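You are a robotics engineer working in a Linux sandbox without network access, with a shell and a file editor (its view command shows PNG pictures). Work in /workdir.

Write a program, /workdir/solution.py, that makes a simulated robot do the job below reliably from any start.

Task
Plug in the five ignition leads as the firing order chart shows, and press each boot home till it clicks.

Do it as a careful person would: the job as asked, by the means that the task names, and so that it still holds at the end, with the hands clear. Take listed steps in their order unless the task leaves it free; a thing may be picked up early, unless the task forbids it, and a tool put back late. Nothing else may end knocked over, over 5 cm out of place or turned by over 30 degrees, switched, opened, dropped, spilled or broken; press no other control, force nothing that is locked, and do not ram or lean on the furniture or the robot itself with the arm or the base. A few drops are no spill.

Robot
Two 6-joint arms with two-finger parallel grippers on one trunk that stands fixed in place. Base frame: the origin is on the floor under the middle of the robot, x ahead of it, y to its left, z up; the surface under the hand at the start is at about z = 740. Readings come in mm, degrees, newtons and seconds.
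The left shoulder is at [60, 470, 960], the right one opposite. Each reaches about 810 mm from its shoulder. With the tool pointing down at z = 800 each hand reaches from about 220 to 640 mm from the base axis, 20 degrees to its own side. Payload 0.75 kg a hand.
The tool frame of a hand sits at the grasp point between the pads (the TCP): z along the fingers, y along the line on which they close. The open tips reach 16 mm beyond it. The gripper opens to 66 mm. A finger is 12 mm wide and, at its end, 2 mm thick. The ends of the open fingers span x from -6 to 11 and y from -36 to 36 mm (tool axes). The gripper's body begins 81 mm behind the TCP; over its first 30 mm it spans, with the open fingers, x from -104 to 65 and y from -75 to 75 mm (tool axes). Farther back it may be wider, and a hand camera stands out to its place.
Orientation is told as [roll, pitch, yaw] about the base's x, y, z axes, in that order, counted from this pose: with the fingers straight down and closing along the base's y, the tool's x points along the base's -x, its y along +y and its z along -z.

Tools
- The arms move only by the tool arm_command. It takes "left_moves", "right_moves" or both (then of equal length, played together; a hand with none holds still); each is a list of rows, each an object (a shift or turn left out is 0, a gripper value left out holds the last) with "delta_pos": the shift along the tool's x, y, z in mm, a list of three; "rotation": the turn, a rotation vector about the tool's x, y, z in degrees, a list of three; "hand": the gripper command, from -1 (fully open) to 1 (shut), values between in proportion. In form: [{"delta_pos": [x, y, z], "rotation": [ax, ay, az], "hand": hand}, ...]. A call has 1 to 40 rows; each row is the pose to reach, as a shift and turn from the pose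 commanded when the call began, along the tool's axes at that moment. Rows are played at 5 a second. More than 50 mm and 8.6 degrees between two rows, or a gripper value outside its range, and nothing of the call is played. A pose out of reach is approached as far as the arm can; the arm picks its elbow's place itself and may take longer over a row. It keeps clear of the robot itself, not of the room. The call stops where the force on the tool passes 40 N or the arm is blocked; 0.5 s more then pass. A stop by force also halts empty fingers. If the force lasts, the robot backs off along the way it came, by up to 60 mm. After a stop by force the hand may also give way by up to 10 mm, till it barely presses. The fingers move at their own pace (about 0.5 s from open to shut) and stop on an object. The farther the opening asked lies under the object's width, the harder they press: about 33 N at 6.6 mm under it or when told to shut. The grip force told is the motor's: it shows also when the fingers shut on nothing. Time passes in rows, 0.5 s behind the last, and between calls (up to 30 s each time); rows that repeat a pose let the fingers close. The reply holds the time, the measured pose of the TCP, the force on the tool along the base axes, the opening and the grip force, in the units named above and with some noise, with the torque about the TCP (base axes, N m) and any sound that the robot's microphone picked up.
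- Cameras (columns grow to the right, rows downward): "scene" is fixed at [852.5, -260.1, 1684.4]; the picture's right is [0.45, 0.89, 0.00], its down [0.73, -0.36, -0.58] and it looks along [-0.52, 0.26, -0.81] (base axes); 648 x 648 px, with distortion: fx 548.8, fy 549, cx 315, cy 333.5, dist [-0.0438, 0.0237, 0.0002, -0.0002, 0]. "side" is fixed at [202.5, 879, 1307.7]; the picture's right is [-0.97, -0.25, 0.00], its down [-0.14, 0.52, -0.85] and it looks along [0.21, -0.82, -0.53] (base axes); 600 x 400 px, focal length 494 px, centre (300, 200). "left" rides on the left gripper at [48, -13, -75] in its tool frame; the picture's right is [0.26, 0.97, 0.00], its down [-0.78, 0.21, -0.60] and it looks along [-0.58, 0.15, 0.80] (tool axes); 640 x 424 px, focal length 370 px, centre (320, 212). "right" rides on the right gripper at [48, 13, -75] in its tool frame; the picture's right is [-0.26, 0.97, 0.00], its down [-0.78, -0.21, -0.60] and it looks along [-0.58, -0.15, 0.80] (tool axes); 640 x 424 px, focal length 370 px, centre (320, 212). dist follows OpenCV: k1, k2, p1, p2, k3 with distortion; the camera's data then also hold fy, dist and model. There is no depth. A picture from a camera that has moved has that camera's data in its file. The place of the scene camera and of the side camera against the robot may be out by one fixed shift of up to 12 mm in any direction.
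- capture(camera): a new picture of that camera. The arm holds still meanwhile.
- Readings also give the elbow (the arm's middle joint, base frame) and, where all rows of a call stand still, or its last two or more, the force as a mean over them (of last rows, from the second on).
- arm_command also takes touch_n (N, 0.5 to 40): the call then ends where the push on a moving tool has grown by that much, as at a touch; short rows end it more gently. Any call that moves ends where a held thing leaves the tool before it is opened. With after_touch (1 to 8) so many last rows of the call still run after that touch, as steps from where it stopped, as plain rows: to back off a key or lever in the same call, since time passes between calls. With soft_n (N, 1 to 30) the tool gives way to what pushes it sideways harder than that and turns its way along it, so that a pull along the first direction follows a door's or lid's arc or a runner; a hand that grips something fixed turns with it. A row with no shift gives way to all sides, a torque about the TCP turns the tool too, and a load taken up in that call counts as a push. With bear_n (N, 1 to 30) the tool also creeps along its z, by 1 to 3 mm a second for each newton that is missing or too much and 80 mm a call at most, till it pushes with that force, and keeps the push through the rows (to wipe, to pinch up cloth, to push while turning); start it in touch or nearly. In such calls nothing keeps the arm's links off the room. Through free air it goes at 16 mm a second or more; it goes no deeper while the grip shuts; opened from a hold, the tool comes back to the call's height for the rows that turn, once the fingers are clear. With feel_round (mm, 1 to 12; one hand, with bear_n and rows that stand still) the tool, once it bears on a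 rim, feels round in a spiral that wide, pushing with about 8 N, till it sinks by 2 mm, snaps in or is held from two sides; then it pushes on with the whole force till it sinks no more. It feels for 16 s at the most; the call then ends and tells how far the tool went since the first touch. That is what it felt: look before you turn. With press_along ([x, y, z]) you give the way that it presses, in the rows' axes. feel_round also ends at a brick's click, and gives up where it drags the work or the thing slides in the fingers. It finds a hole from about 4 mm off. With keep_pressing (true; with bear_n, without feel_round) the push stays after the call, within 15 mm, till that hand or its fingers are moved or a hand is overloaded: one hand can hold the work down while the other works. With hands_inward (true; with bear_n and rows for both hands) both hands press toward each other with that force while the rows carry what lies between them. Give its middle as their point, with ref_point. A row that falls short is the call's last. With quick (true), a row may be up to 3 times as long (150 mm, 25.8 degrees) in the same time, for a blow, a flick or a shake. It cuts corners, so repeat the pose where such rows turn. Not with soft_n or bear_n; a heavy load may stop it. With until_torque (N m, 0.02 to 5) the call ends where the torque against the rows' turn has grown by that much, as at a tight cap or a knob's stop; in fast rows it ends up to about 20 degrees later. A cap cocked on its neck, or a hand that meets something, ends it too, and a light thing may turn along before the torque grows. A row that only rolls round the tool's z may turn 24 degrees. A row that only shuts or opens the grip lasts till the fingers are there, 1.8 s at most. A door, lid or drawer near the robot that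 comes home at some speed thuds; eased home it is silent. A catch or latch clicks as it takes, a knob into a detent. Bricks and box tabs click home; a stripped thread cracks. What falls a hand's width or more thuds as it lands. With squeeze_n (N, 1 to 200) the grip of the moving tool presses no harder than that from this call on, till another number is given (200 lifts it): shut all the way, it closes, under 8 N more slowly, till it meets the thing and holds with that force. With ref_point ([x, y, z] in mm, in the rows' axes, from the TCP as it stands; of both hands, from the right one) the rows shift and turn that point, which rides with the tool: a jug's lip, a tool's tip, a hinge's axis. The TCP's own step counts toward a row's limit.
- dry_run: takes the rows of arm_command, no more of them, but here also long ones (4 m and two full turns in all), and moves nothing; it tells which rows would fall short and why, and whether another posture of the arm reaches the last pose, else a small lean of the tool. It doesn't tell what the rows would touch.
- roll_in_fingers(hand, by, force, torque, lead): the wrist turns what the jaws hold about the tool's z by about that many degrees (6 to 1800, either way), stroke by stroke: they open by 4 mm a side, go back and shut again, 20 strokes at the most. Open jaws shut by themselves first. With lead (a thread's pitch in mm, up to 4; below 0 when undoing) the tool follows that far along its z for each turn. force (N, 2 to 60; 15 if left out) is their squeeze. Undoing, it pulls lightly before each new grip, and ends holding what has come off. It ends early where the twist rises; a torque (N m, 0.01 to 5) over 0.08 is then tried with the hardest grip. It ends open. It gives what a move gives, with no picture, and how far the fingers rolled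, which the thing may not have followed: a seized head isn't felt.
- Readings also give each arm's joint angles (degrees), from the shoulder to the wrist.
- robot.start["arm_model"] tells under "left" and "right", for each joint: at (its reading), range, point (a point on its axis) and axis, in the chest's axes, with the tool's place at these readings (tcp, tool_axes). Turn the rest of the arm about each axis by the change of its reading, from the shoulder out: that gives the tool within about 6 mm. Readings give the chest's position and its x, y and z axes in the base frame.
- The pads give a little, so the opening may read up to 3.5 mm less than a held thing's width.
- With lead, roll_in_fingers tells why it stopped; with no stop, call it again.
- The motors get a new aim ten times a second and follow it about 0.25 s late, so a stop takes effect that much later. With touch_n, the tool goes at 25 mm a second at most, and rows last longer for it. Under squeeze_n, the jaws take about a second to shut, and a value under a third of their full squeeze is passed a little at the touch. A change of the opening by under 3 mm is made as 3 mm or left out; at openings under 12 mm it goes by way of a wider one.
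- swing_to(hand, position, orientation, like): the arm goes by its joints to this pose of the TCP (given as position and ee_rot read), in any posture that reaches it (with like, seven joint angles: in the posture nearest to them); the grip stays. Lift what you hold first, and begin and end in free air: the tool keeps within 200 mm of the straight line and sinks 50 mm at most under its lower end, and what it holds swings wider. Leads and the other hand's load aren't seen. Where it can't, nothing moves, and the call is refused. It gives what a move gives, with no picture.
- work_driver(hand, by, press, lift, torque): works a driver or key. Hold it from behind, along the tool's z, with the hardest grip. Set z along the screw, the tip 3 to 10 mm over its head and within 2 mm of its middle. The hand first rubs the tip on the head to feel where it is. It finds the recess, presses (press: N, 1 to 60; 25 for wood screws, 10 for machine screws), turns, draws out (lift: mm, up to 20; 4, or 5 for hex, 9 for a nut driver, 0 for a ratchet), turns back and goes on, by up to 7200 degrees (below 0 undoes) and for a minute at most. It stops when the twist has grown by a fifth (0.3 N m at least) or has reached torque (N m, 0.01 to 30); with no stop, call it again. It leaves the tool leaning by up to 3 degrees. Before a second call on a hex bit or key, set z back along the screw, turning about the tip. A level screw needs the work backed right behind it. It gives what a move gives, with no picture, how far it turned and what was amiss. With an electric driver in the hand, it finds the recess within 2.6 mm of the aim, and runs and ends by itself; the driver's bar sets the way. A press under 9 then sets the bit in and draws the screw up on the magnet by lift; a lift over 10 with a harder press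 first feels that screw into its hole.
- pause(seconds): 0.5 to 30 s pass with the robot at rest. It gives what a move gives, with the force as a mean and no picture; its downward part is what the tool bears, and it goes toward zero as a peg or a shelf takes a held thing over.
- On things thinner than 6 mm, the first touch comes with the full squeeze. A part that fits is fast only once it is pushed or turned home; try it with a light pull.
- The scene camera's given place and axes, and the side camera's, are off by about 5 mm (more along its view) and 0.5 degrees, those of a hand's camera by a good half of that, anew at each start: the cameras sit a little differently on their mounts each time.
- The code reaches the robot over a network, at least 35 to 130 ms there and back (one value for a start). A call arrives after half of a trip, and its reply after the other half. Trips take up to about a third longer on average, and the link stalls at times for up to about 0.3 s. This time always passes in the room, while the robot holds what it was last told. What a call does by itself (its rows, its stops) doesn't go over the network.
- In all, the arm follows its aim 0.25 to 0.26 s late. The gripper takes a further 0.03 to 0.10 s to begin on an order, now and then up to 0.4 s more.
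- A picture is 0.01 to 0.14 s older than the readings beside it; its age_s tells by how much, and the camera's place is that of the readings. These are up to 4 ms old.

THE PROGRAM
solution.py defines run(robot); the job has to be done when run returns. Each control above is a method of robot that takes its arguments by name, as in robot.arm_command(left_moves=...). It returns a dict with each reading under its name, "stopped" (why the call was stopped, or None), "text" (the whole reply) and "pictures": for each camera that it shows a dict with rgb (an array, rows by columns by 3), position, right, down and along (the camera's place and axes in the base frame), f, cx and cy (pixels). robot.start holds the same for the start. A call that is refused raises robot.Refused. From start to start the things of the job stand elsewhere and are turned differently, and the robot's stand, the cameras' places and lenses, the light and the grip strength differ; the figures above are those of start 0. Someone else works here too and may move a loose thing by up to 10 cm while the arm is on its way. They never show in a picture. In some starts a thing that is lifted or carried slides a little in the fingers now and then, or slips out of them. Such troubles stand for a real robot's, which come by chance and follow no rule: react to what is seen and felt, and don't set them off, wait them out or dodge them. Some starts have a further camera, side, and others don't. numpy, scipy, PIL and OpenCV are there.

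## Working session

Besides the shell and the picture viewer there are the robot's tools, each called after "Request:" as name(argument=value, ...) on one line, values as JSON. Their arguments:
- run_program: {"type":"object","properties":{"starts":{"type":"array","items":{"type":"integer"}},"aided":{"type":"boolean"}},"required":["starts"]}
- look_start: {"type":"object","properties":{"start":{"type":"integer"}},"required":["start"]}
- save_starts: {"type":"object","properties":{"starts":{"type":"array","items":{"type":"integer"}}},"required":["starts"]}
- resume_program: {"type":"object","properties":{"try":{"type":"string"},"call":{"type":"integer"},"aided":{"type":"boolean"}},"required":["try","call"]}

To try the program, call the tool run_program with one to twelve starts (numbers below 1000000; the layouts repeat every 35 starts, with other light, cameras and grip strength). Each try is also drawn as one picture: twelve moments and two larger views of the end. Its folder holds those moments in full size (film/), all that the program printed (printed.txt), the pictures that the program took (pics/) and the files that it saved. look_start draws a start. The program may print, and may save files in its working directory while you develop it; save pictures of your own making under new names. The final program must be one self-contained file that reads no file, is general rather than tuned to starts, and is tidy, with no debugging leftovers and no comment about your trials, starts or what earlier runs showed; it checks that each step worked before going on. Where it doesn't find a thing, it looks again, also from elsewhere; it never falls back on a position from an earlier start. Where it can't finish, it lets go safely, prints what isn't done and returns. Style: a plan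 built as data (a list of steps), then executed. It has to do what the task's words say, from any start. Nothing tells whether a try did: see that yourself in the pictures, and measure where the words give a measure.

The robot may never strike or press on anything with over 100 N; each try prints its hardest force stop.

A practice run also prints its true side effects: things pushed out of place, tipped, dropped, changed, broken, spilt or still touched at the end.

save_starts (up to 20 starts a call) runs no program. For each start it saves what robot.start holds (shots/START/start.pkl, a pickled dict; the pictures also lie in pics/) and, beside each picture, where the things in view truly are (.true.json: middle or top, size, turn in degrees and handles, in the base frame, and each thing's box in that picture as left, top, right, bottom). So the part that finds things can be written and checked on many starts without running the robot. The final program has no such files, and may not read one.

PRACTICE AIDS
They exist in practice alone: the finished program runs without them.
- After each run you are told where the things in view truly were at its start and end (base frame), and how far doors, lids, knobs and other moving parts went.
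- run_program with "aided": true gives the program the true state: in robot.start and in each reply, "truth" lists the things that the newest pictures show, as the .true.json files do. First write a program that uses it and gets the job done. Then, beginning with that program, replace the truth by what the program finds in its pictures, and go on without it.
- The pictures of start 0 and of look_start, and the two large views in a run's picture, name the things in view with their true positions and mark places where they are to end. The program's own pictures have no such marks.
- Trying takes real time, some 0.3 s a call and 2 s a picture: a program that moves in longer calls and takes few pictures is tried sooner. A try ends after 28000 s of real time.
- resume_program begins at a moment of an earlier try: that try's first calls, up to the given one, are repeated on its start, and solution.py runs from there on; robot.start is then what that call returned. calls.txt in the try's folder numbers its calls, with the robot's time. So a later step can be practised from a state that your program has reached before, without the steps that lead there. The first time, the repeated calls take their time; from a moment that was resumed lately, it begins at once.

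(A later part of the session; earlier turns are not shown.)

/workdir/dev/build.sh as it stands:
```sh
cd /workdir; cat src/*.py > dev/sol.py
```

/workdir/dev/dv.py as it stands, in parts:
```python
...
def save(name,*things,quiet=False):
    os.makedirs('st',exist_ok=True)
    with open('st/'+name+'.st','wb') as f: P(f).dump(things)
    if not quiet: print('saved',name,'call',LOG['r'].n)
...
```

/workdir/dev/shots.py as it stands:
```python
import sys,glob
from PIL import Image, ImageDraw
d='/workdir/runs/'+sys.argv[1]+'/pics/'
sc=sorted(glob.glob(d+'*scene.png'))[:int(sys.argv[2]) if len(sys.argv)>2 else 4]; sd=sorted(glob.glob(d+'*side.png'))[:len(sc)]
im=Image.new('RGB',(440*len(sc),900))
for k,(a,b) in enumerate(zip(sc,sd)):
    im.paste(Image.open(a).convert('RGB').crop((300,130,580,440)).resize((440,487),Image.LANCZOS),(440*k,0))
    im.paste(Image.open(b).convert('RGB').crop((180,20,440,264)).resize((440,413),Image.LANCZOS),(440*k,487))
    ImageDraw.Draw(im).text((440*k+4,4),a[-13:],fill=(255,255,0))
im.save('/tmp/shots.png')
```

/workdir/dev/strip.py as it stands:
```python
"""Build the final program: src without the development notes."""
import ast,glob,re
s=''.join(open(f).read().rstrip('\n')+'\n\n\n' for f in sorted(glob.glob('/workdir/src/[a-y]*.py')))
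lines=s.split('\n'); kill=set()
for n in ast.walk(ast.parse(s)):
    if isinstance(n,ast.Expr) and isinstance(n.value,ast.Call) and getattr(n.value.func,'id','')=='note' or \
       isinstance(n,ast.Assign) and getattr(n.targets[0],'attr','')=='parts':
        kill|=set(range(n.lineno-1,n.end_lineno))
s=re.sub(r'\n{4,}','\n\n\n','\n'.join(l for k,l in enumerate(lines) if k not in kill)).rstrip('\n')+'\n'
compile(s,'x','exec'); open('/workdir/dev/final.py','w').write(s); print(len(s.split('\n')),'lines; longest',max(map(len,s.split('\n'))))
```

```bash
cd /workdir; grep -v "push\|press_home\|route\|sides\|hang\|refind\|survey" runs/086_start136/log.txt | cut -c1-200; python3 dev/shots.py 086_start136
```

```text
SHOT start
== the hands clear_hands call 380 t=0 cpu=0
== red lead 2 approach call 380 t=0 cpu=0
v0@381 hold right [-2.77 0. -0. 0.35 -0.67 -0.23] 0.57 [54, 54, 53, 30, 40, 31] 14.4
ways tower 2 [(37.5, 0, 0.87), (33.5, 0, 0.87), (29.5, 0, 0.86)] 62.76 6.07 -18.78
v1@382 hold left [-2.9 0. -0. 0.21 -0.46 -0.17] 0.63 [75, 74, 40, 75, 52, 60] 17.2
ways well 2 [(-82.5, 0, 0.35), (-86.5, 0, 0.26), (-78.5, 0, 0.17)] 55.90 7.84 -18.93
  [383 arm_command] {'stopped': 'stopped in row 5 (left hand): the arm was blocked; the commanded pose is now the measured one'}
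red lead 2: the right arm was stopped: stopped in row 5 (left hand): the arm was blocked; the commanded pose is now the measured one
== the hands clear_hands call 383 t=679 cpu=4
== red lead 2 approach call 383 t=679 cpu=4
v2@384 hold right [ 0.11 0.1 -0. -0.01 -0. -0.06] 0.58 [54, 33, 44, 28, 39, 30] 14.4
ways tower 2 [(37.5, 0, 0.87), (33.5, 0, 0.87), (29.5, 0, 0.86)] 62.65 6.10 -18.74
v3@385 hold left [-1.77 0.1 -0. 0.04 0.37 0.2 ] 0.75 [91, 57, 90, 91, 90, 38] 17.2
ways well 2 [(-78.5, 0, 0.04), (-86.5, 0, 0.04), (-82.5, 0, 0.04)] 57.66 7.76 -18.88
  [386 arm_command] {'stopped': 'stopped in row 6 (left hand): the arm was blocked; the commanded pose is now the measured one'}
red lead 2: the right arm was stopped: stopped in row 6 (left hand): the arm was blocked; the commanded pose is now the measured one
== the hands clear_hands call 386 t=684 cpu=8
== red lead 2 approach call 386 t=684 cpu=8
v4@387 hold right [-0.35 0.15 -0. -0.02 -0.05 0.02] 0.55 [49, 23, 20, 25, 31, 34] 14.4
ways tower 2 [(37.5, 0, 0.87), (33.5, 0, 0.87), (29.5, 0, 0.86)] 63.00 5.96 -18.70
v5@388 hold left [ 0.76 -1.19 -0. -0.2 -0.17 -0.14] 0.77 [94, 63, 94, 93, 34, 93] 17.2
ways well 2 [(-86.5, 0, 0.18), (-82.5, 0, 0.17), (-78.5, 0, 0.17)] 56.91 7.78 -18.84
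== red lead 2 plug call 391 t=691 cpu=11
v6@393 hold right [-1.37 -0.2 0. -0.23 0.35 0.04] 0.56 [55, 32, 40, 41, 40, 26] 14.4
engine [-0. -0.03 -0.04 0.37 -0.1 0.07] 85 0.35 [ 0.08 -0.29 0.02]
  [408 arm_command] {'heard': 'snap'}
pressed tower 2 [0. 0. 0.] [ 0.65 -0.12 -14.51] [ 0.44 -0.49 -14.51] snap
== red lead 2 plug call 412 t=723 cpu=12
v7@414 hold left [2.32 3.15 0.02 0.52 0.02 0.36] 0.79 [97, 98, 95, 96, 40, 43] 16.8
engine [-0.04 -0.1 0.17 -0.22 -1.33 -0.07] 59 0.33 [0.44 0.18 1.13]
  [436 arm_command] {'heard': 'snap'}
pressed well 2 [0. 0. 0.] [ -1.13 -1.05 -40.21] [ 0.89 -1.26 -40.21] snap
  [440 arm_command] {'stopped': 'stopped in row 5 (left hand): the force on the tool passed its limit at 40 N (the readings are from after the stop); the commanded pose is now the measured one'}
UNHOOK call 440
SHOT caught
the left hand is held back at the red lead 2
unhook 2 -89.72 5.10 [ 4.94 108.35 -25.95]
at [ 42.46 375.73 200.42] [-1.   0.6 -1.3]
SHOT moved
== red lead 1 fetch call 447 t=778 cpu=13
v15@468 pinch 63 3.03
v16@470 outer False [([-49.73, 197.51, 9.3 ], 0.83, np.False_), ([-49.87, 197.32, 8.97], 0.77, np.False_)]
v23@488 pinch 63 3.61
v24@490 outer False [([-46.82, 197.52, 8.26], 0.23, np.False_), ([-49.88, 197.19, 8.96], 0.73, np.False_)]
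grasp Grasp(angle=np.int64(60), roll=0, bite=7.5, opening=34.0)
width 14.4
red lead 1: the lead lies against the chart, and the chart cannot be held
== the hands clear_hands call 500 t=873 cpu=16
== red lead 1 fetch call 502 t=879 cpu=16
v34@521 chart [196. -32.7 6.3] 9.20 0.27
v35@524 pinch 63 0.0
grasp Grasp(angle=np.int64(49), roll=8, bite=6.5, opening=34.0)
width 16.8
== red lead 1 join call 536 t=942 cpu=19
width 15.2
== red lead 1 approach call 557 t=992 cpu=26
v44@558 hold left [-5.43 -2.66 0.03 -0.56 -3.76 1.87] 0.66 [81, 85, 85, 88, 71, 89] 16.4
ways well 1 [] 54.47 1.34 -20.08
red lead 1: the boot sat badly in the left hand
== the hands clear_hands call 558 t=0 cpu=26
== red lead 1 approach call 558 t=0 cpu=26
v45@559 hold left [ 0.02 0.02 -0. -0.01 -0.07 0.02] 0.67 [90, 60, 62, 58, 90, 39] 16.4
ways well 1 [] 54.45 1.28 -20.11
red lead 1: the boot sat badly in the left hand
== the hands clear_hands call 559 t=0 cpu=26
== red lead 1 approach call 559 t=0 cpu=26
v46@560 hold left [-0.05 -0. -0. -0.01 -0.04 0.01] 0.67 [90, 62, 61, 59, 38, 89] 16.4
ways well 1 [] 54.50 1.22 -20.10
red lead 1: the boot sat badly in the left hand
== the hands clear_hands call 560 t=0 cpu=27
== red lead 1 approach call 560 t=0 cpu=27
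v47@561 hold left [-0.01 0.02 0. -0.01 -0.03 0.01] 0.68 [92, 63, 60, 60, 58, 38] 16.4
ways well 1 [] 54.51 1.19 -20.11
red lead 1: the boot sat badly in the left hand
== the hands clear_hands call 561 t=0 cpu=27
== red lead 1 approach call 561 t=0 cpu=27
v48@562 hold left [ 0.07 -0.01 -0. 0.01 0.05 -0.01] 0.69 [92, 60, 62, 61, 62, 92] 16.4
ways well 1 [] 54.44 1.26 -20.11
red lead 1: the boot sat badly in the left hand
== the hands clear_hands call 562 t=0 cpu=27
== red lead 1 approach call 562 t=0 cpu=27
v49@563 hold left [-0.14 0.02 -0. -0.02 -0.07 0.02] 0.69 [93, 63, 65, 63, 62, 36] 16.4
ways well 1 [] 54.58 1.15 -20.09
red lead 1: the boot sat badly in the left hand
== the hands clear_hands call 563 t=0 cpu=27
== red lead 1 approach call 563 t=0 cpu=27
v50@564 hold left [ 0.15 -0.03 0. 0.02 0.09 -0.03] 0.68 [92, 63, 60, 61, 62, 91] 16.4
ways well 1 [] 54.43 1.28 -20.10
red lead 1: the boot sat badly in the left hand
== the hands clear_hands call 564 t=0 cpu=27
== red lead 1 approach call 564 t=0 cpu=27
v51@565 hold left [-0.08 0.01 0. 0. 0.04 0. ] 0.69 [91, 62, 61, 60, 61, 38] 16.4
ways well 1 [] 54.52 1.29 -20.08
red lead 1: the boot sat badly in the left hand
== the hands clear_hands call 565 t=0 cpu=27
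== red lead 1 approach call 565 t=0 cpu=27
v52@566 hold left [ 0.01 -0.02 0. -0. -0.12 0.02] 0.69 [93, 61, 64, 62, 62, 38] 16.4
ways well 1 [] 54.51 1.18 -20.11
red lead 1: the boot sat badly in the left hand
== the hands clear_hands call 566 t=0 cpu=28
== red lead 1 approach call 566 t=0 cpu=28
v53@567 hold left [ 0.03 0.02 0. 0. 0.07 -0. ] 0.68 [92, 65, 61, 60, 62, 91] 16.4
ways well 1 [] 54.48 1.26 -20.11
red lead 1: the boot sat badly in the left hand
== the hands clear_hands call 567 t=0 cpu=28
== red lead 1 approach call 567 t=0 cpu=28
v54@568 hold left [-0.08 0. 0. 0.01 0.04 -0.01] 0.68 [91, 61, 63, 58, 91, 38] 16.4
ways well 1 [] 54.56 1.27 -20.08
red lead 1: the boot sat badly in the left hand
SHOT end
```

View /tmp/shots.png

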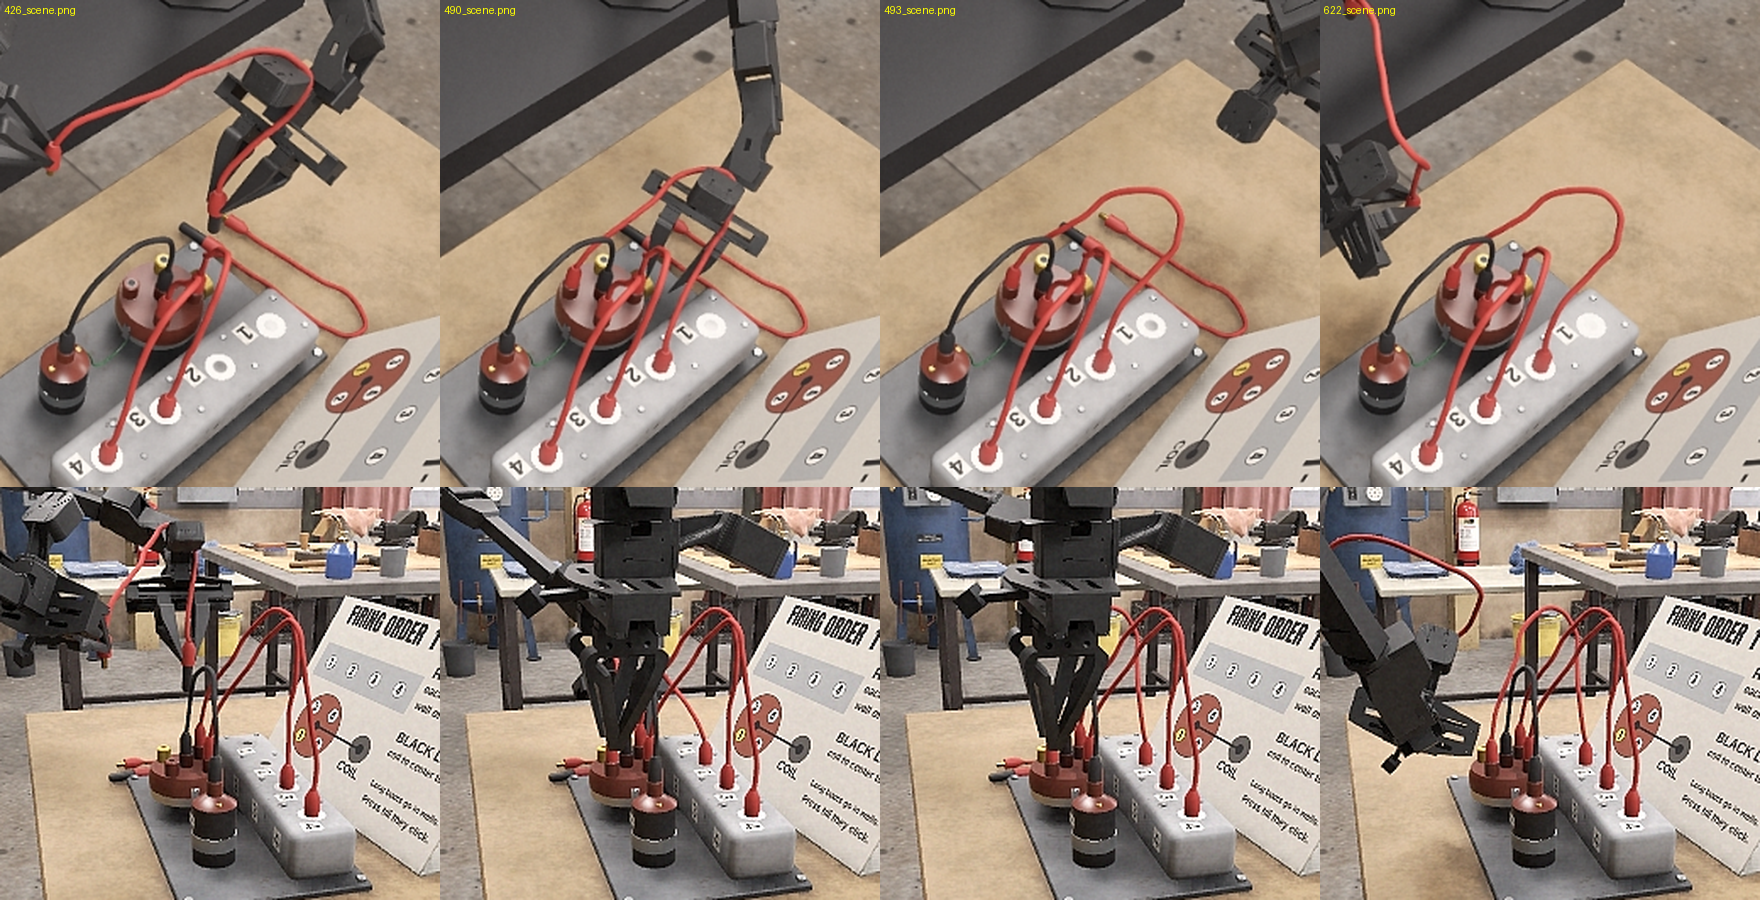

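```bash
cd /workdir; sh dev/build.sh; python3 dev/strip.py && cp dev/final.py solution.py && cp dev/final.py dev/final_087.py && cp -r src src_087; diff dev/final_079.py solution.py; python3 -c "import solution; print('ok')"; grep -n "note(\|open(\|pickle\|truth" solution.py
```

```text
2148 lines; longest 120
27a28,31
> class Snag(Trouble):
>     """An arm was held back on its way."""
> 
> 
876c880
<                 arm.boot, trouble = None, f"the boot slipped out of the {arm.name} hand"
---
>                 arm.boot, stopped, trouble = None, None, f"the boot slipped out of the {arm.name} hand"
878c882
<             raise Trouble(trouble)
---
>             raise (Snag if any(word in str(stopped) for word in ("blocked", "force", "touch")) else Trouble)(trouble)
1033c1037
< def play(arms, commands):
---
> def play(arms, commands, **limits):
1040c1044
<         arms[0].call("arm_command", **moves)
---
>         arms[0].call("arm_command", **moves, **limits)
1043c1047
< def move(arms, stations):
---
> def move(arms, stations, **limits):
1050c1054
<     play(arms, zip(*(arm.commands_along(list(path)) for arm, path in zip(arms, zip(*steps)))))
---
>     play(arms, zip(*(arm.commands_along(list(path)) for arm, path in zip(arms, zip(*steps)))), **limits)
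1402,1405c1406,1433
<                 if arm.way_out is not None:
<                     way_out, arm.way_out = arm.way_out, None
<                     arm.move(way_out)
<                 self.park(arm)
---
>                 try:
>                     if arm.way_out is not None:
>                         way_out, arm.way_out = arm.way_out, None
>                         arm.move(way_out)
>                     self.park(arm)
>                 except Snag:
>                     if self.anchor is None:
>                         raise
>                     self.unhook(arm)
>                     self.park(arm)
> 
>     def unhook(self, arm):
>         """Get a gripper's motor out of the lead's arch: give the cable slack, tip the motor down and draw it back."""
>         print(f"the {arm.name} hand is held back at the {self.lead.name}")
>         middle = np.r_[np.mean([SOCKETS[socket][:2] for socket in self.lead.sockets], axis=0), 240]
>         motor, room = np.mean(MOTOR, axis=0), self.room([arm])
>         for _ in range(4):
>             for spread in range(60):
>                 heading = heading_of(middle - apply(arm.tool, motor)) + self.random.normal(0, 5 + spread)
>                 axes = leaning(heading, spread / 2 - 35)
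>                 way = [pose(axes, middle - turn(Z * heading) @ X * back - axes @ motor) for back in (90, 270)]
>                 ease, path = arm.follow([arm.tool, *way], arm.q)
>                 if ease > 0 and min(room.margins([q])[[0, 2]].min() for q in path[1:]) > -15:
>                     with suppress(Snag):
>                         move([arm], [[T] for T in way], touch_n=25)
>                         return
>                     break
>         raise Trouble(f"the {arm.name} hand does not come free")
1926c1954,1959
<             if self.travel(arms, [[socket_poses(way.end, way.end.arm.hold)[0] for way in ways]], tries=300):
---
>             try:
>                 reached = self.travel(arms, [[socket_poses(way.end, way.end.arm.hold)[0] for way in ways]], tries=300)
>             except Snag:
>                 self.let_go(arms[-1])  # the cable may have wound round the lower hand
>                 raise
>             if reached:
ok
```

Request:
run_program(starts=[138,139,140,141,143,144,145,146,148,149,171,206], aided=false)

```text
start 138: the program ran to its end; ended at 1028 s after 558 calls; force stops 0; side effects: none; picture: runs/087_start138/film.png
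truly, at the start (base frame, mm): red ignition lead middle [529.0, 254.0, 744.0]; red short boot middle [442.0, 346.0, 748.0], turned 55.0 degrees; red long boot middle [403.0, 311.0, 749.0], turned 55.0 degrees; red ignition lead middle [371.0, 242.0, 745.0]; red short boot middle [244.0, 231.0, 748.0], turned 109.0 degrees; red long boot middle [250.0, 178.0, 749.0], turned 109.0 degrees; red ignition lead middle [509.0, -357.0, 744.0]; red short boot middle [383.0, -345.0, 748.0], turned 96.0 degrees; red long boot middle [377.0, -398.0, 749.0], turned 96.0 degrees; red ignition lead middle [542.0, -461.0, 744.0]; red short boot middle [416.0, -473.0, 748.0], turned 107.0 degrees; red long boot middle [421.0, -526.0, 749.0], turned 107.0 degrees; black ignition lead middle [246.0, -174.0, 744.0]; black short boot middle [272.0, -20.0, 748.0], turned -9.0 degrees; black short boot middle [221.0, -329.0, 748.0], turned 171.0 degrees; firing order chart middle [714.0, -128.0, 873.0], turned -87.0 degrees
truly, at the end (base frame, mm): red ignition lead middle [435.0, 22.0, 944.0]; red short boot middle [372.0, -14.0, 843.0], turned -169.0 degrees; red long boot middle [508.0, 28.0, 811.0], turned -61.0 degrees; red ignition lead middle [477.0, -154.0, 950.0]; red short boot middle [424.0, -66.0, 843.0], turned 8.0 degrees; red long boot middle [508.0, -227.0, 811.0], turned 35.0 degrees; red ignition lead middle [480.0, -79.0, 953.0]; red short boot middle [424.0, -14.0, 843.0], turned -3.0 degrees; red long boot middle [508.0, -143.0, 811.0], turned 81.0 degrees; red ignition lead middle [445.0, -36.0, 948.0]; red short boot middle [372.0, -66.0, 843.0], turned 53.0 degrees; red long boot middle [508.0, -57.0, 811.0], turned -115.0 degrees; black ignition lead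 middle [399.0, -111.0, 932.0]; black short boot middle [398.0, -40.0, 843.0], turned -57.0 degrees; black short boot middle [398.0, -190.0, 863.0], turned 131.0 degrees
black lead: the boot sat badly in the right hand
All five leads are plugged in.

start 139: the program ran to its end; ended at 903 s after 505 calls; force stops 0; side effects: none; picture: runs/087_start139/film.png
truly, at the start (base frame, mm): red ignition lead middle [501.0, 515.0, 744.0]; red short boot middle [385.0, 465.0, 748.0], turned 125.0 degrees; red long boot middle [405.0, 415.0, 749.0], turned 125.0 degrees; red ignition lead middle [388.0, 217.0, 749.0]; red short boot middle [292.0, 286.0, 748.0], turned 54.0 degrees; red long boot middle [251.0, 251.0, 749.0], turned 53.0 degrees; red ignition lead middle [424.0, -245.0, 744.0]; red short boot middle [298.0, -241.0, 748.0], turned 99.0 degrees; red long boot middle [295.0, -294.0, 749.0], turned 99.0 degrees; red ignition lead middle [405.0, -353.0, 744.0]; red short boot middle [289.0, -403.0, 748.0], turned 125.0 degrees; red long boot middle [309.0, -453.0, 749.0], turned 125.0 degrees; black ignition lead middle [283.0, -2.0, 744.0]; black short boot middle [305.0, 153.0, 748.0], turned -8.0 degrees; black short boot middle [261.0, -158.0, 748.0], turned 172.0 degrees; firing order chart middle [703.0, 68.0, 873.0], turned -86.0 degrees
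truly, at the end (base frame, mm): red ignition lead middle [443.0, 42.0, 945.0]; red short boot middle [372.0, 34.0, 843.0], turned -150.0 degrees; red long boot middle [508.0, 43.0, 811.0], turned -83.0 degrees; red ignition lead middle [443.0, 91.0, 945.0]; red short boot middle [372.0, 86.0, 843.0], turned -127.0 degrees; red long boot middle [508.0, 128.0, 811.0], turned -53.0 degrees; red ignition lead middle [478.0, -46.0, 951.0]; red short boot middle [424.0, 34.0, 843.0], turned 27.0 degrees; red long boot middle [508.0, -128.0, 811.0], turned 82.0 degrees; red ignition lead middle [477.0, 22.0, 953.0]; red short boot middle [424.0, 86.0, 843.0], turned 40.0 degrees; red long boot middle [508.0, -43.0, 811.0], turned 97.0 degrees; black ignition lead middle [400.0, -13.0, 932.0]; black short boot middle [398.0, 60.0, 843.0], turned -58.0 degrees; black short boot middle [398.0, -90.0, 863.0], turned 61.0 degrees
red lead 2: the boot slipped out of the left hand
red lead 2: the boot has slid in the left hand
All five leads are plugged in.

start 140: the program ran to its end; ended at 984 s after 542 calls; force stops 0; side effects: none; picture: runs/087_start140/film.png
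truly, at the start (base frame, mm): red ignition lead middle [517.0, 479.0, 744.0]; red short boot middle [402.0, 426.0, 748.0], turned 126.0 degrees; red long boot middle [423.0, 377.0, 749.0], turned 126.0 degrees; red ignition lead middle [437.0, 321.0, 744.0]; red short boot middle [319.0, 277.0, 748.0], turned 122.0 degrees; red long boot middle [337.0, 226.0, 749.0], turned 122.0 degrees; red ignition lead middle [495.0, -293.0, 744.0]; red short boot middle [395.0, -216.0, 748.0], turned 65.0 degrees; red long boot middle [362.0, -258.0, 749.0], turned 65.0 degrees; red ignition lead middle [371.0, -294.0, 746.0]; red short boot middle [243.0, -269.0, 748.0], turned 113.0 degrees; red long boot middle [253.0, -321.0, 749.0], turned 113.0 degrees; black ignition lead middle [228.0, 72.0, 744.0]; black short boot middle [225.0, 229.0, 748.0], turned 1.0 degrees; black short boot middle [231.0, -85.0, 748.0], turned -179.0 degrees
truly, at the end (base frame, mm): red ignition lead middle [436.0, 120.0, 943.0]; red short boot middle [372.0, 86.0, 843.0], turned -156.0 degrees; red long boot middle [508.0, 128.0, 811.0], turned -53.0 degrees; red ignition lead middle [443.0, 50.0, 944.0]; red short boot middle [372.0, 34.0, 843.0], turned -150.0 degrees; red long boot middle [508.0, 43.0, 811.0], turned -75.0 degrees; red ignition lead middle [470.0, -48.0, 950.0]; red short boot middle [424.0, 34.0, 843.0], turned 103.0 degrees; red long boot middle [508.0, -127.0, 811.0], turned 83.0 degrees; red ignition lead middle [507.0, 19.0, 938.0]; red short boot middle [424.0, 86.0, 843.0], turned 79.0 degrees; red long boot middle [508.0, -42.0, 811.0], turned 97.0 degrees; black ignition lead middle [399.0, -11.0, 931.0]; black short boot middle [398.0, 60.0, 843.0], turned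 -50.0 degrees; black short boot middle [398.0, -90.0, 863.0], turned 83.0 degrees
red lead 4: the boot has slid in the right hand
black lead: the boot slipped out of the right hand
All five leads are plugged in.

start 141: the program ran to its end; ended at 841 s after 460 calls; force stops 0; side effects: none; picture: runs/087_start141/film.png
truly, at the start (base frame, mm): red ignition lead middle [538.0, 335.0, 744.0]; red short boot middle [432.0, 405.0, 748.0], turned 68.0 degrees; red long boot middle [402.0, 362.0, 749.0], turned 68.0 degrees; red ignition lead middle [540.0, 184.0, 744.0]; red short boot middle [423.0, 228.0, 748.0], turned 79.0 degrees; red long boot middle [401.0, 180.0, 749.0], turned 78.0 degrees; red ignition lead middle [476.0, -374.0, 744.0]; red short boot middle [373.0, -300.0, 748.0], turned 66.0 degrees; red long boot middle [341.0, -343.0, 749.0], turned 65.0 degrees; red ignition lead middle [439.0, -453.0, 744.0]; red short boot middle [324.0, -401.0, 748.0], turned 77.0 degrees; red long boot middle [301.0, -449.0, 749.0], turned 77.0 degrees; black ignition lead middle [295.0, -60.0, 744.0]; black short boot middle [271.0, 96.0, 748.0], turned 9.0 degrees; black short boot middle [319.0, -215.0, 748.0], turned -172.0 degrees
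truly, at the end (base frame, mm): red ignition lead middle [487.0, 69.0, 942.0]; red short boot middle [422.0, 36.0, 843.0], turned -146.0 degrees; red long boot middle [558.0, 78.0, 811.0], turned -53.0 degrees; red ignition lead middle [489.0, -14.0, 947.0]; red short boot middle [422.0, -16.0, 843.0], turned -147.0 degrees; red long boot middle [558.0, -7.0, 812.0], turned -52.0 degrees; red ignition lead middle [521.0, -98.0, 950.0]; red short boot middle [474.0, -16.0, 843.0], turned 100.0 degrees; red long boot middle [558.0, -178.0, 811.0], turned 75.0 degrees; red ignition lead middle [520.0, -32.0, 953.0]; red short boot middle [474.0, 36.0, 843.0], turned 66.0 degrees; red long boot middle [558.0, -93.0, 812.0], turned 82.0 degrees; black ignition lead middle [454.0, -63.0, 931.0]; black short boot middle [448.0, 10.0, 843.0], turned -1.0 degrees; black short boot middle [448.0, -140.0, 863.0], turned 44.0 degrees
All five leads are plugged in.

start 143: the program ran to its end; ended at 904 s after 485 calls; force stops 0; side effects: none; picture: runs/087_start143/film.png
truly, at the start (base frame, mm): red ignition lead middle [493.0, 595.0, 744.0]; red short boot middle [375.0, 550.0, 748.0], turned 122.0 degrees; red long boot middle [392.0, 500.0, 749.0], turned 122.0 degrees; red ignition lead middle [476.0, 429.0, 744.0]; red short boot middle [350.0, 416.0, 748.0], turned 108.0 degrees; red long boot middle [355.0, 362.0, 749.0], turned 107.0 degrees; red ignition lead middle [459.0, -132.0, 744.0]; red short boot middle [336.0, -105.0, 748.0], turned 89.0 degrees; red long boot middle [323.0, -157.0, 749.0], turned 89.0 degrees; red ignition lead middle [431.0, -257.0, 744.0]; red short boot middle [308.0, -289.0, 748.0], turned 116.0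 degrees; red long boot middle [321.0, -341.0, 749.0], turned 116.0 degrees; black ignition lead middle [326.0, 111.0, 744.0]; black short boot middle [312.0, 268.0, 748.0], turned 5.0 degrees; black short boot middle [339.0, -45.0, 748.0], turned -175.0 degrees; firing order chart middle [735.0, 24.0, 873.0], turned -96.0 degrees
truly, at the end (base frame, mm): red ignition lead middle [493.0, 195.0, 945.0]; red short boot middle [422.0, 186.0, 843.0], turned -113.0 degrees; red long boot middle [558.0, 228.0, 811.0], turned -52.0 degrees; red ignition lead middle [491.0, 154.0, 943.0]; red short boot middle [422.0, 134.0, 843.0], turned -122.0 degrees; red long boot middle [558.0, 143.0, 811.0], turned -83.0 degrees; red ignition lead middle [520.0, 114.0, 953.0]; red short boot middle [474.0, 186.0, 843.0], turned 29.0 degrees; red long boot middle [558.0, 57.0, 811.0], turned 75.0 degrees; red ignition lead middle [534.0, 61.0, 948.0]; red short boot middle [474.0, 134.0, 843.0], turned 89.0 degrees; red long boot middle [558.0, -27.0, 811.0], turned 82.0 degrees; black ignition lead middle [454.0, 89.0, 931.0]; black short boot middle [448.0, 160.0, 843.0], turned 4.0 degrees; black short boot middle [448.0, 10.0, 863.0], turned 97.0 degrees
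All five leads are plugged in.

start 144: the program ran to its end; ended at 891 s after 474 calls; force stops 0; side effects: none; picture: runs/087_start144/film.png
truly, at the start (base frame, mm): red ignition lead middle [486.0, 435.0, 744.0]; red short boot middle [365.0, 475.0, 748.0], turned 83.0 degrees; red long boot middle [348.0, 424.0, 749.0], turned 83.0 degrees; red ignition lead middle [387.0, 384.0, 746.0]; red short boot middle [259.0, 383.0, 748.0], turned 105.0 degrees; red long boot middle [261.0, 330.0, 749.0], turned 104.0 degrees; red ignition lead middle [508.0, -235.0, 744.0]; red short boot middle [388.0, -196.0, 748.0], turned 83.0 degrees; red long boot middle [370.0, -246.0, 749.0], turned 83.0 degrees; red ignition lead middle [428.0, -317.0, 744.0]; red short boot middle [303.0, -338.0, 748.0], turned 111.0 degrees; red long boot middle [311.0, -391.0, 749.0], turned 111.0 degrees; black ignition lead middle [281.0, -74.0, 744.0]; black short boot middle [304.0, 81.0, 748.0], turned -8.0 degrees; black short boot middle [259.0, -230.0, 748.0], turned 171.0 degrees
truly, at the end (base frame, mm): red ignition lead middle [442.0, 163.0, 942.0]; red short boot middle [372.0, 136.0, 843.0], turned -107.0 degrees; red long boot middle [508.0, 178.0, 811.0], turned -53.0 degrees; red ignition lead middle [445.0, 101.0, 948.0]; red short boot middle [372.0, 84.0, 843.0], turned 78.0 degrees; red long boot middle [508.0, 93.0, 811.0], turned -83.0 degrees; red ignition lead middle [471.0, 71.0, 952.0]; red short boot middle [424.0, 136.0, 843.0], turned 104.0 degrees; red long boot middle [508.0, 7.0, 811.0], turned 95.0 degrees; red ignition lead middle [468.0, 1.0, 950.0]; red short boot middle [424.0, 84.0, 843.0], turned 107.0 degrees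; red long boot middle [508.0, -78.0, 811.0], turned 89.0 degrees; black ignition lead middle [399.0, 38.0, 931.0]; black short boot middle [398.0, 110.0, 843.0], turned -33.0 degrees; black short boot middle [398.0, -40.0, 863.0], turned 57.0 degrees
All five leads are plugged in.

start 145: the program ran to its end; ended at 883 s after 473 calls; force stops 0; side effects: none; picture: runs/087_start145/film.png
truly, at the start (base frame, mm): red ignition lead middle [460.0, 531.0, 744.0]; red short boot middle [336.0, 559.0, 748.0], turned 89.0 degrees; red long boot middle [323.0, 508.0, 749.0], turned 88.0 degrees; red ignition lead middle [462.0, 437.0, 744.0]; red short boot middle [339.0, 405.0, 748.0], turned 116.0 degrees; red long boot middle [351.0, 353.0, 749.0], turned 116.0 degrees; red ignition lead middle [458.0, -146.0, 744.0]; red short boot middle [337.0, -108.0, 748.0], turned 84.0 degrees; red long boot middle [320.0, -158.0, 749.0], turned 84.0 degrees; red ignition lead middle [463.0, -299.0, 744.0]; red short boot middle [352.0, -237.0, 748.0], turned 72.0 degrees; red long boot middle [325.0, -283.0, 749.0], turned 72.0 degrees; black ignition lead middle [291.0, 130.0, 744.0]; black short boot middle [275.0, 286.0, 748.0], turned 6.0 degrees; black short boot middle [306.0, -26.0, 748.0], turned -174.0 degrees; firing order chart middle [691.0, 216.0, 873.0], turned -85.0 degrees
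truly, at the end (base frame, mm): red ignition lead middle [437.0, 214.0, 943.0]; red short boot middle [372.0, 186.0, 843.0], turned -93.0 degrees; red long boot middle [508.0, 228.0, 812.0], turned -53.0 degrees; red ignition lead middle [441.0, 160.0, 941.0]; red short boot middle [372.0, 134.0, 843.0], turned -162.0 degrees; red long boot middle [508.0, 143.0, 811.0], turned -82.0 degrees; red ignition lead middle [470.0, 120.0, 952.0]; red short boot middle [424.0, 186.0, 843.0], turned 115.0 degrees; red long boot middle [508.0, 57.0, 811.0], turned 97.0 degrees; red ignition lead middle [469.0, 52.0, 950.0]; red short boot middle [424.0, 134.0, 843.0], turned 108.0 degrees; red long boot middle [508.0, -27.0, 812.0], turned 89.0 degrees; black ignition lead middle [400.0, 89.0, 931.0]; black short boot middle [398.0, 160.0, 843.0], turned 0.0 degrees; black short boot middle [398.0, 10.0, 863.0], turned 139.0 degrees
All five leads are plugged in.

start 146: the program ran to its end; ended at 951 s after 486 calls; force stops 0; side effects: none; picture: runs/087_start146/film.png
truly, at the start (base frame, mm): red ignition lead middle [414.0, 407.0, 744.0]; red short boot middle [287.0, 405.0, 748.0], turned 102.0 degrees; red long boot middle [287.0, 352.0, 749.0], turned 102.0 degrees; red ignition lead middle [465.0, 225.0, 747.0]; red short boot middle [351.0, 274.0, 748.0], turned 73.0 degrees; red long boot middle [324.0, 227.0, 749.0], turned 73.0 degrees; red ignition lead middle [461.0, -198.0, 781.0]; red short boot middle [351.0, -227.0, 748.0], turned 116.0 degrees; red long boot middle [364.0, -279.0, 749.0], turned 115.0 degrees; red ignition lead middle [381.0, -279.0, 744.0]; red short boot middle [262.0, -322.0, 748.0], turned 122.0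 degrees; red long boot middle [279.0, -372.0, 749.0], turned 121.0 degrees; black ignition lead middle [294.0, 1.0, 744.0]; black short boot middle [315.0, 157.0, 748.0], turned -8.0 degrees; black short boot middle [273.0, -154.0, 748.0], turned 172.0 degrees; firing order chart middle [695.0, -92.0, 873.0], turned -85.0 degrees
truly, at the end (base frame, mm): red ignition lead middle [442.0, 54.0, 943.0]; red short boot middle [372.0, 34.0, 843.0], turned 178.0 degrees; red long boot middle [508.0, 43.0, 811.0], turned -83.0 degrees; red ignition lead middle [452.0, 84.0, 947.0]; red short boot middle [372.0, 86.0, 843.0], turned -109.0 degrees; red long boot middle [508.0, 128.0, 811.0], turned 59.0 degrees; red ignition lead middle [445.0, -74.0, 935.0]; red short boot middle [424.0, 34.0, 843.0], turned 94.0 degrees; red long boot middle [508.0, -127.0, 811.0], turned 37.0 degrees; red ignition lead middle [483.0, 31.0, 950.0]; red short boot middle [424.0, 86.0, 843.0], turned 91.0 degrees; red long boot middle [508.0, -42.0, 811.0], turned 97.0 degrees; black ignition lead middle [392.0, -11.0, 931.0]; black short boot middle [398.0, 60.0, 843.0], turned -56.0 degrees; black short boot middle [398.0, -90.0, 863.0], turned 87.0 degrees
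red lead 1: the boot sat badly in the left hand
All five leads are plugged in.

start 148: the program ran to its end; ended at 1304 s after 633 calls; force stops 0; side effects: none; picture: runs/087_start148/film.png
truly, at the start (base frame, mm): red ignition lead middle [455.0, 410.0, 746.0]; red short boot middle [367.0, 501.0, 748.0], turned 54.0 degrees; red long boot middle [328.0, 466.0, 749.0], turned 48.0 degrees; red ignition lead middle [444.0, 334.0, 745.0]; red short boot middle [318.0, 338.0, 748.0], turned 100.0 degrees; red long boot middle [315.0, 285.0, 749.0], turned 99.0 degrees; red ignition lead middle [462.0, -158.0, 747.0]; red short boot middle [331.0, -162.0, 748.0], turned 118.0 degrees; red long boot middle [347.0, -213.0, 749.0], turned 120.0 degrees; red ignition lead middle [375.0, -397.0, 744.0]; red short boot middle [275.0, -319.0, 748.0], turned 64.0 degrees; red long boot middle [242.0, -361.0, 749.0], turned 63.0 degrees; black ignition lead middle [223.0, 2.0, 744.0]; black short boot middle [201.0, 157.0, 748.0], turned 8.0 degrees; black short boot middle [245.0, -154.0, 748.0], turned -172.0 degrees; firing order chart middle [664.0, -43.0, 873.0], turned -88.0 degrees
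truly, at the end (base frame, mm): red ignition lead middle [401.0, 85.0, 953.0]; red short boot middle [322.0, 84.0, 843.0], turned -134.0 degrees; red long boot middle [458.0, 93.0, 812.0], turned 98.0 degrees; red ignition lead middle [443.0, 13.0, 945.0]; red short boot middle [374.0, 84.0, 843.0], turned 31.0 degrees; red long boot middle [458.0, -78.0, 811.0], turned 125.0 degrees; red ignition lead middle [411.0, 174.0, 947.0]; red short boot middle [322.0, 136.0, 843.0], turned -179.0 degrees; red long boot middle [458.0, 178.0, 811.0], turned 125.0 degrees; red ignition lead middle [428.0, 72.0, 953.0]; red short boot middle [374.0, 136.0, 843.0], turned 52.0 degrees; red long boot middle [458.0, 7.0, 811.0], turned 97.0 degrees; black ignition lead middle [348.0, 38.0, 931.0]; black short boot middle [348.0, 110.0, 843.0], turned -63.0 degrees; black short boot middle [348.0, -40.0, 863.0], turned 56.0 degrees
red lead 4: the boot has slid in the right hand
red lead 1: the boot slipped out of the right hand
red lead 1: the boot is no longer where it was
All five leads are plugged in.

start 149: the program ran to its end; ended at 1115 s after 579 calls; force stops 0; side effects: none; picture: runs/087_start149/film.png
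truly, at the start (base frame, mm): red ignition lead middle [472.0, 302.0, 746.0]; red short boot middle [373.0, 386.0, 748.0], turned 60.0 degrees; red long boot middle [342.0, 340.0, 749.0], turned 53.0 degrees; red ignition lead middle [479.0, 221.0, 746.0]; red short boot middle [352.0, 224.0, 748.0], turned 100.0 degrees; red long boot middle [351.0, 172.0, 749.0], turned 100.0 degrees; red ignition lead middle [568.0, -278.0, 744.0]; red short boot middle [438.0, -283.0, 748.0], turned 120.0 degrees; red long boot middle [453.0, -334.0, 749.0], turned 119.0 degrees; red ignition lead middle [518.0, -399.0, 744.0]; red short boot middle [394.0, -428.0, 748.0], turned 115.0 degrees; red long boot middle [406.0, -480.0, 749.0], turned 114.0 degrees; black ignition lead middle [317.0, -40.0, 744.0]; black short boot middle [275.0, 111.0, 748.0], turned 15.0 degrees; black short boot middle [359.0, -191.0, 748.0], turned -165.0 degrees
truly, at the end (base frame, mm): red ignition lead middle [496.0, -4.0, 953.0]; red short boot middle [422.0, -16.0, 843.0], turned 171.0 degrees; red long boot middle [558.0, -7.0, 811.0], turned 123.0 degrees; red ignition lead middle [536.0, -31.0, 951.0]; red short boot middle [474.0, 36.0, 843.0], turned 0.0 degrees; red long boot middle [558.0, -93.0, 811.0], turned 60.0 degrees; red ignition lead middle [513.0, 56.0, 948.0]; red short boot middle [422.0, 36.0, 843.0], turned 159.0 degrees; red long boot middle [558.0, 78.0, 811.0], turned 103.0 degrees; red ignition lead middle [522.0, -98.0, 951.0]; red short boot middle [474.0, -16.0, 843.0], turned 80.0 degrees; red long boot middle [558.0, -177.0, 812.0], turned 75.0 degrees; black ignition lead middle [452.0, -62.0, 931.0]; black short boot middle [448.0, 10.0, 843.0], turned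 -1.0 degrees; black short boot middle [448.0, -140.0, 863.0], turned 60.0 degrees
red lead 1: the lead lies against the chart, and the chart cannot be held
red lead 1: the boot sat badly in the right hand
All five leads are plugged in.

start 171: the program ran to its end; ended at 973 s after 549 calls; force stops 0; side effects: none; picture: runs/087_start171/film.png
truly, at the start (base frame, mm): red ignition lead middle [411.0, 387.0, 744.0]; red short boot middle [289.0, 354.0, 748.0], turned 117.0 degrees; red long boot middle [302.0, 302.0, 749.0], turned 117.0 degrees; red ignition lead middle [524.0, 199.0, 744.0]; red short boot middle [397.0, 207.0, 748.0], turned 98.0 degrees; red long boot middle [393.0, 154.0, 749.0], turned 97.0 degrees; red ignition lead middle [495.0, -280.0, 744.0]; red short boot middle [365.0, -281.0, 748.0], turned 114.0 degrees; red long boot middle [374.0, -334.0, 749.0], turned 113.0 degrees; red ignition lead middle [546.0, -388.0, 744.0]; red short boot middle [422.0, -414.0, 748.0], turned 114.0 degrees; red long boot middle [432.0, -467.0, 749.0], turned 113.0 degrees; black ignition lead middle [283.0, 32.0, 744.0]; black short boot middle [277.0, 189.0, 748.0], turned 2.0 degrees; black short boot middle [289.0, -125.0, 748.0], turned -178.0 degrees; firing order chart middle [742.0, -7.0, 873.0], turned -81.0 degrees
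truly, at the end (base frame, mm): red ignition lead middle [536.0, -97.0, 949.0]; red short boot middle [474.0, -16.0, 843.0], turned 8.0 degrees; red long boot middle [558.0, -177.0, 811.0], turned 54.0 degrees; red ignition lead middle [485.0, 74.0, 942.0]; red short boot middle [422.0, 36.0, 843.0], turned -178.0 degrees; red long boot middle [558.0, 78.0, 811.0], turned -48.0 degrees; red ignition lead middle [539.0, -34.0, 949.0]; red short boot middle [474.0, 36.0, 843.0], turned 67.0 degrees; red long boot middle [558.0, -93.0, 811.0], turned 82.0 degrees; red ignition lead middle [495.0, 12.0, 948.0]; red short boot middle [422.0, -16.0, 843.0], turned 61.0 degrees; red long boot middle [558.0, -8.0, 811.0], turned -105.0 degrees; black ignition lead middle [451.0, -62.0, 931.0]; black short boot middle [448.0, 10.0, 843.0], turned 0.0 degrees; black short boot middle [448.0, -140.0, 863.0], turned 46.0 degrees
red lead 1: the lead lies against the chart, and the chart cannot be held
All five leads are plugged in.

start 206: the program ran to its end; ended at 969 s after 537 calls; force stops 0; side effects: none; picture: runs/087_start206/film.png
truly, at the start (base frame, mm): red ignition lead middle [411.0, 387.0, 744.0]; red short boot middle [289.0, 354.0, 748.0], turned 117.0 degrees; red long boot middle [302.0, 302.0, 749.0], turned 117.0 degrees; red ignition lead middle [524.0, 199.0, 744.0]; red short boot middle [397.0, 207.0, 748.0], turned 98.0 degrees; red long boot middle [393.0, 154.0, 749.0], turned 97.0 degrees; red ignition lead middle [495.0, -280.0, 744.0]; red short boot middle [365.0, -281.0, 748.0], turned 114.0 degrees; red long boot middle [374.0, -334.0, 749.0], turned 113.0 degrees; red ignition lead middle [546.0, -388.0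, 744.0]; red short boot middle [422.0, -414.0, 748.0], turned 114.0 degrees; red long boot middle [432.0, -467.0, 749.0], turned 113.0 degrees; black ignition lead middle [283.0, 32.0, 744.0]; black short boot middle [277.0, 189.0, 748.0], turned 2.0 degrees; black short boot middle [289.0, -125.0, 748.0], turned -178.0 degrees; firing order chart middle [742.0, -7.0, 873.0], turned -81.0 degrees
truly, at the end (base frame, mm): red ignition lead middle [530.0, -100.0, 950.0]; red short boot middle [474.0, -16.0, 843.0], turned 8.0 degrees; red long boot middle [558.0, -178.0, 812.0], turned 33.0 degrees; red ignition lead middle [485.0, 73.0, 941.0]; red short boot middle [422.0, 36.0, 843.0], turned -161.0 degrees; red long boot middle [558.0, 78.0, 811.0], turned -46.0 degrees; red ignition lead middle [537.0, -36.0, 950.0]; red short boot middle [474.0, 36.0, 843.0], turned 46.0 degrees; red long boot middle [558.0, -92.0, 812.0], turned 82.0 degrees; red ignition lead middle [493.0, 13.0, 948.0]; red short boot middle [422.0, -16.0, 843.0], turned 61.0 degrees; red long boot middle [558.0, -7.0, 811.0], turned -103.0 degrees; black ignition lead middle [451.0, -62.0, 931.0]; black short boot middle [448.0, 10.0, 843.0], turned 0.0 degrees; black short boot middle [448.0, -140.0, 863.0], turned 63.0 degrees
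red lead 1: the lead lies against the chart, and the chart cannot be held
All five leads are plugged in.
```

```bash
cd /workdir; python3 - <<'E'
from PIL import Image, ImageDraw
import glob
ds=sorted(glob.glob('runs/087_start*')); S=300
im=Image.new('RGB',(S*6,S*4))
for k,d in enumerate(ds):
    fs=sorted(glob.glob(d+'/film/*.png'))
    for j,f in enumerate((fs[0],fs[-1])):
        t=Image.open(f).convert('RGB').crop((120,0,520,400)).resize((S,S),Image.LANCZOS); ImageDraw.Draw(t).text((4,4),d[-3:]+(' start',' end')[j],fill=(255,255,0)); im.paste(t,((k%3*2+j)*S,k//3*S))
im.save('/tmp/ends087.png')
E
cmp solution.py dev/final_087.py && cmp solution.py runs/087_start206/solution.py && echo final in place
```

```text
final in place
```

View /tmp/ends087.png

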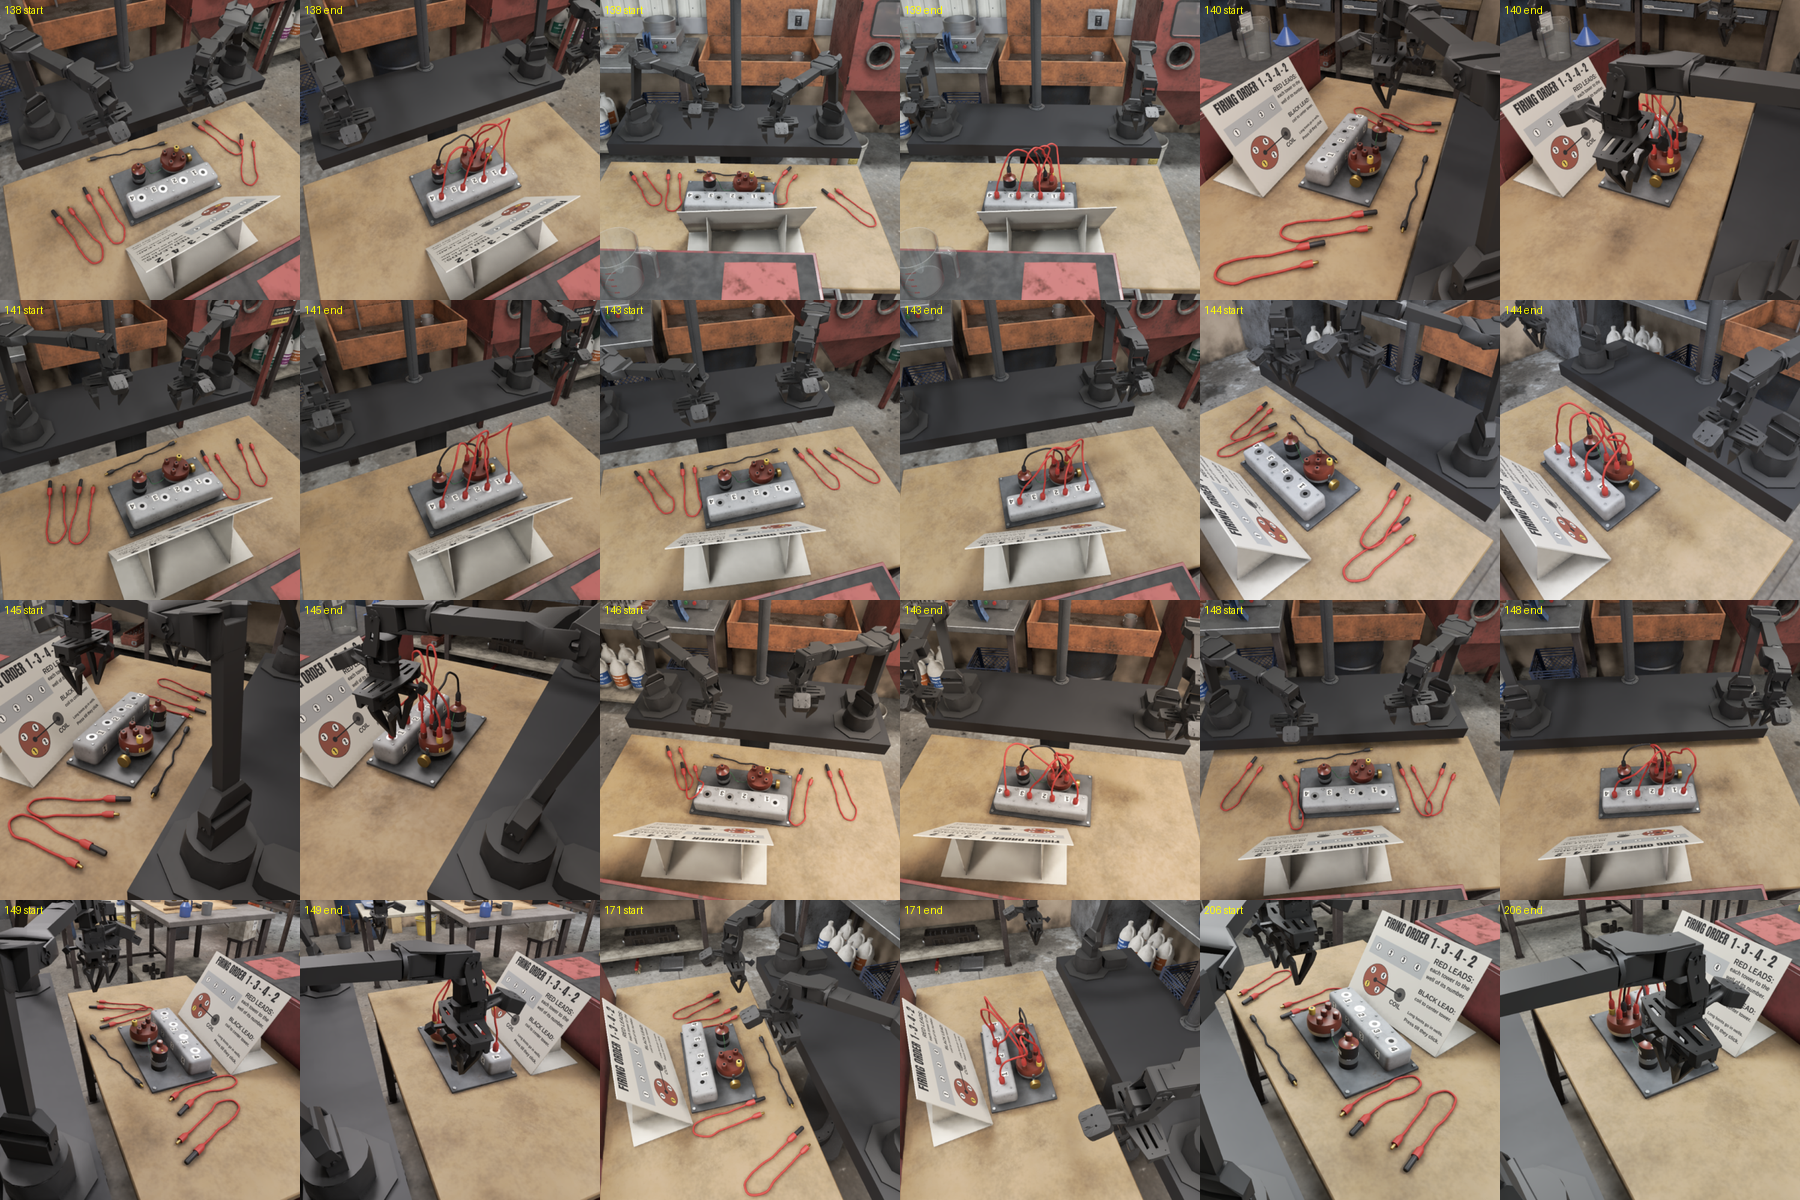

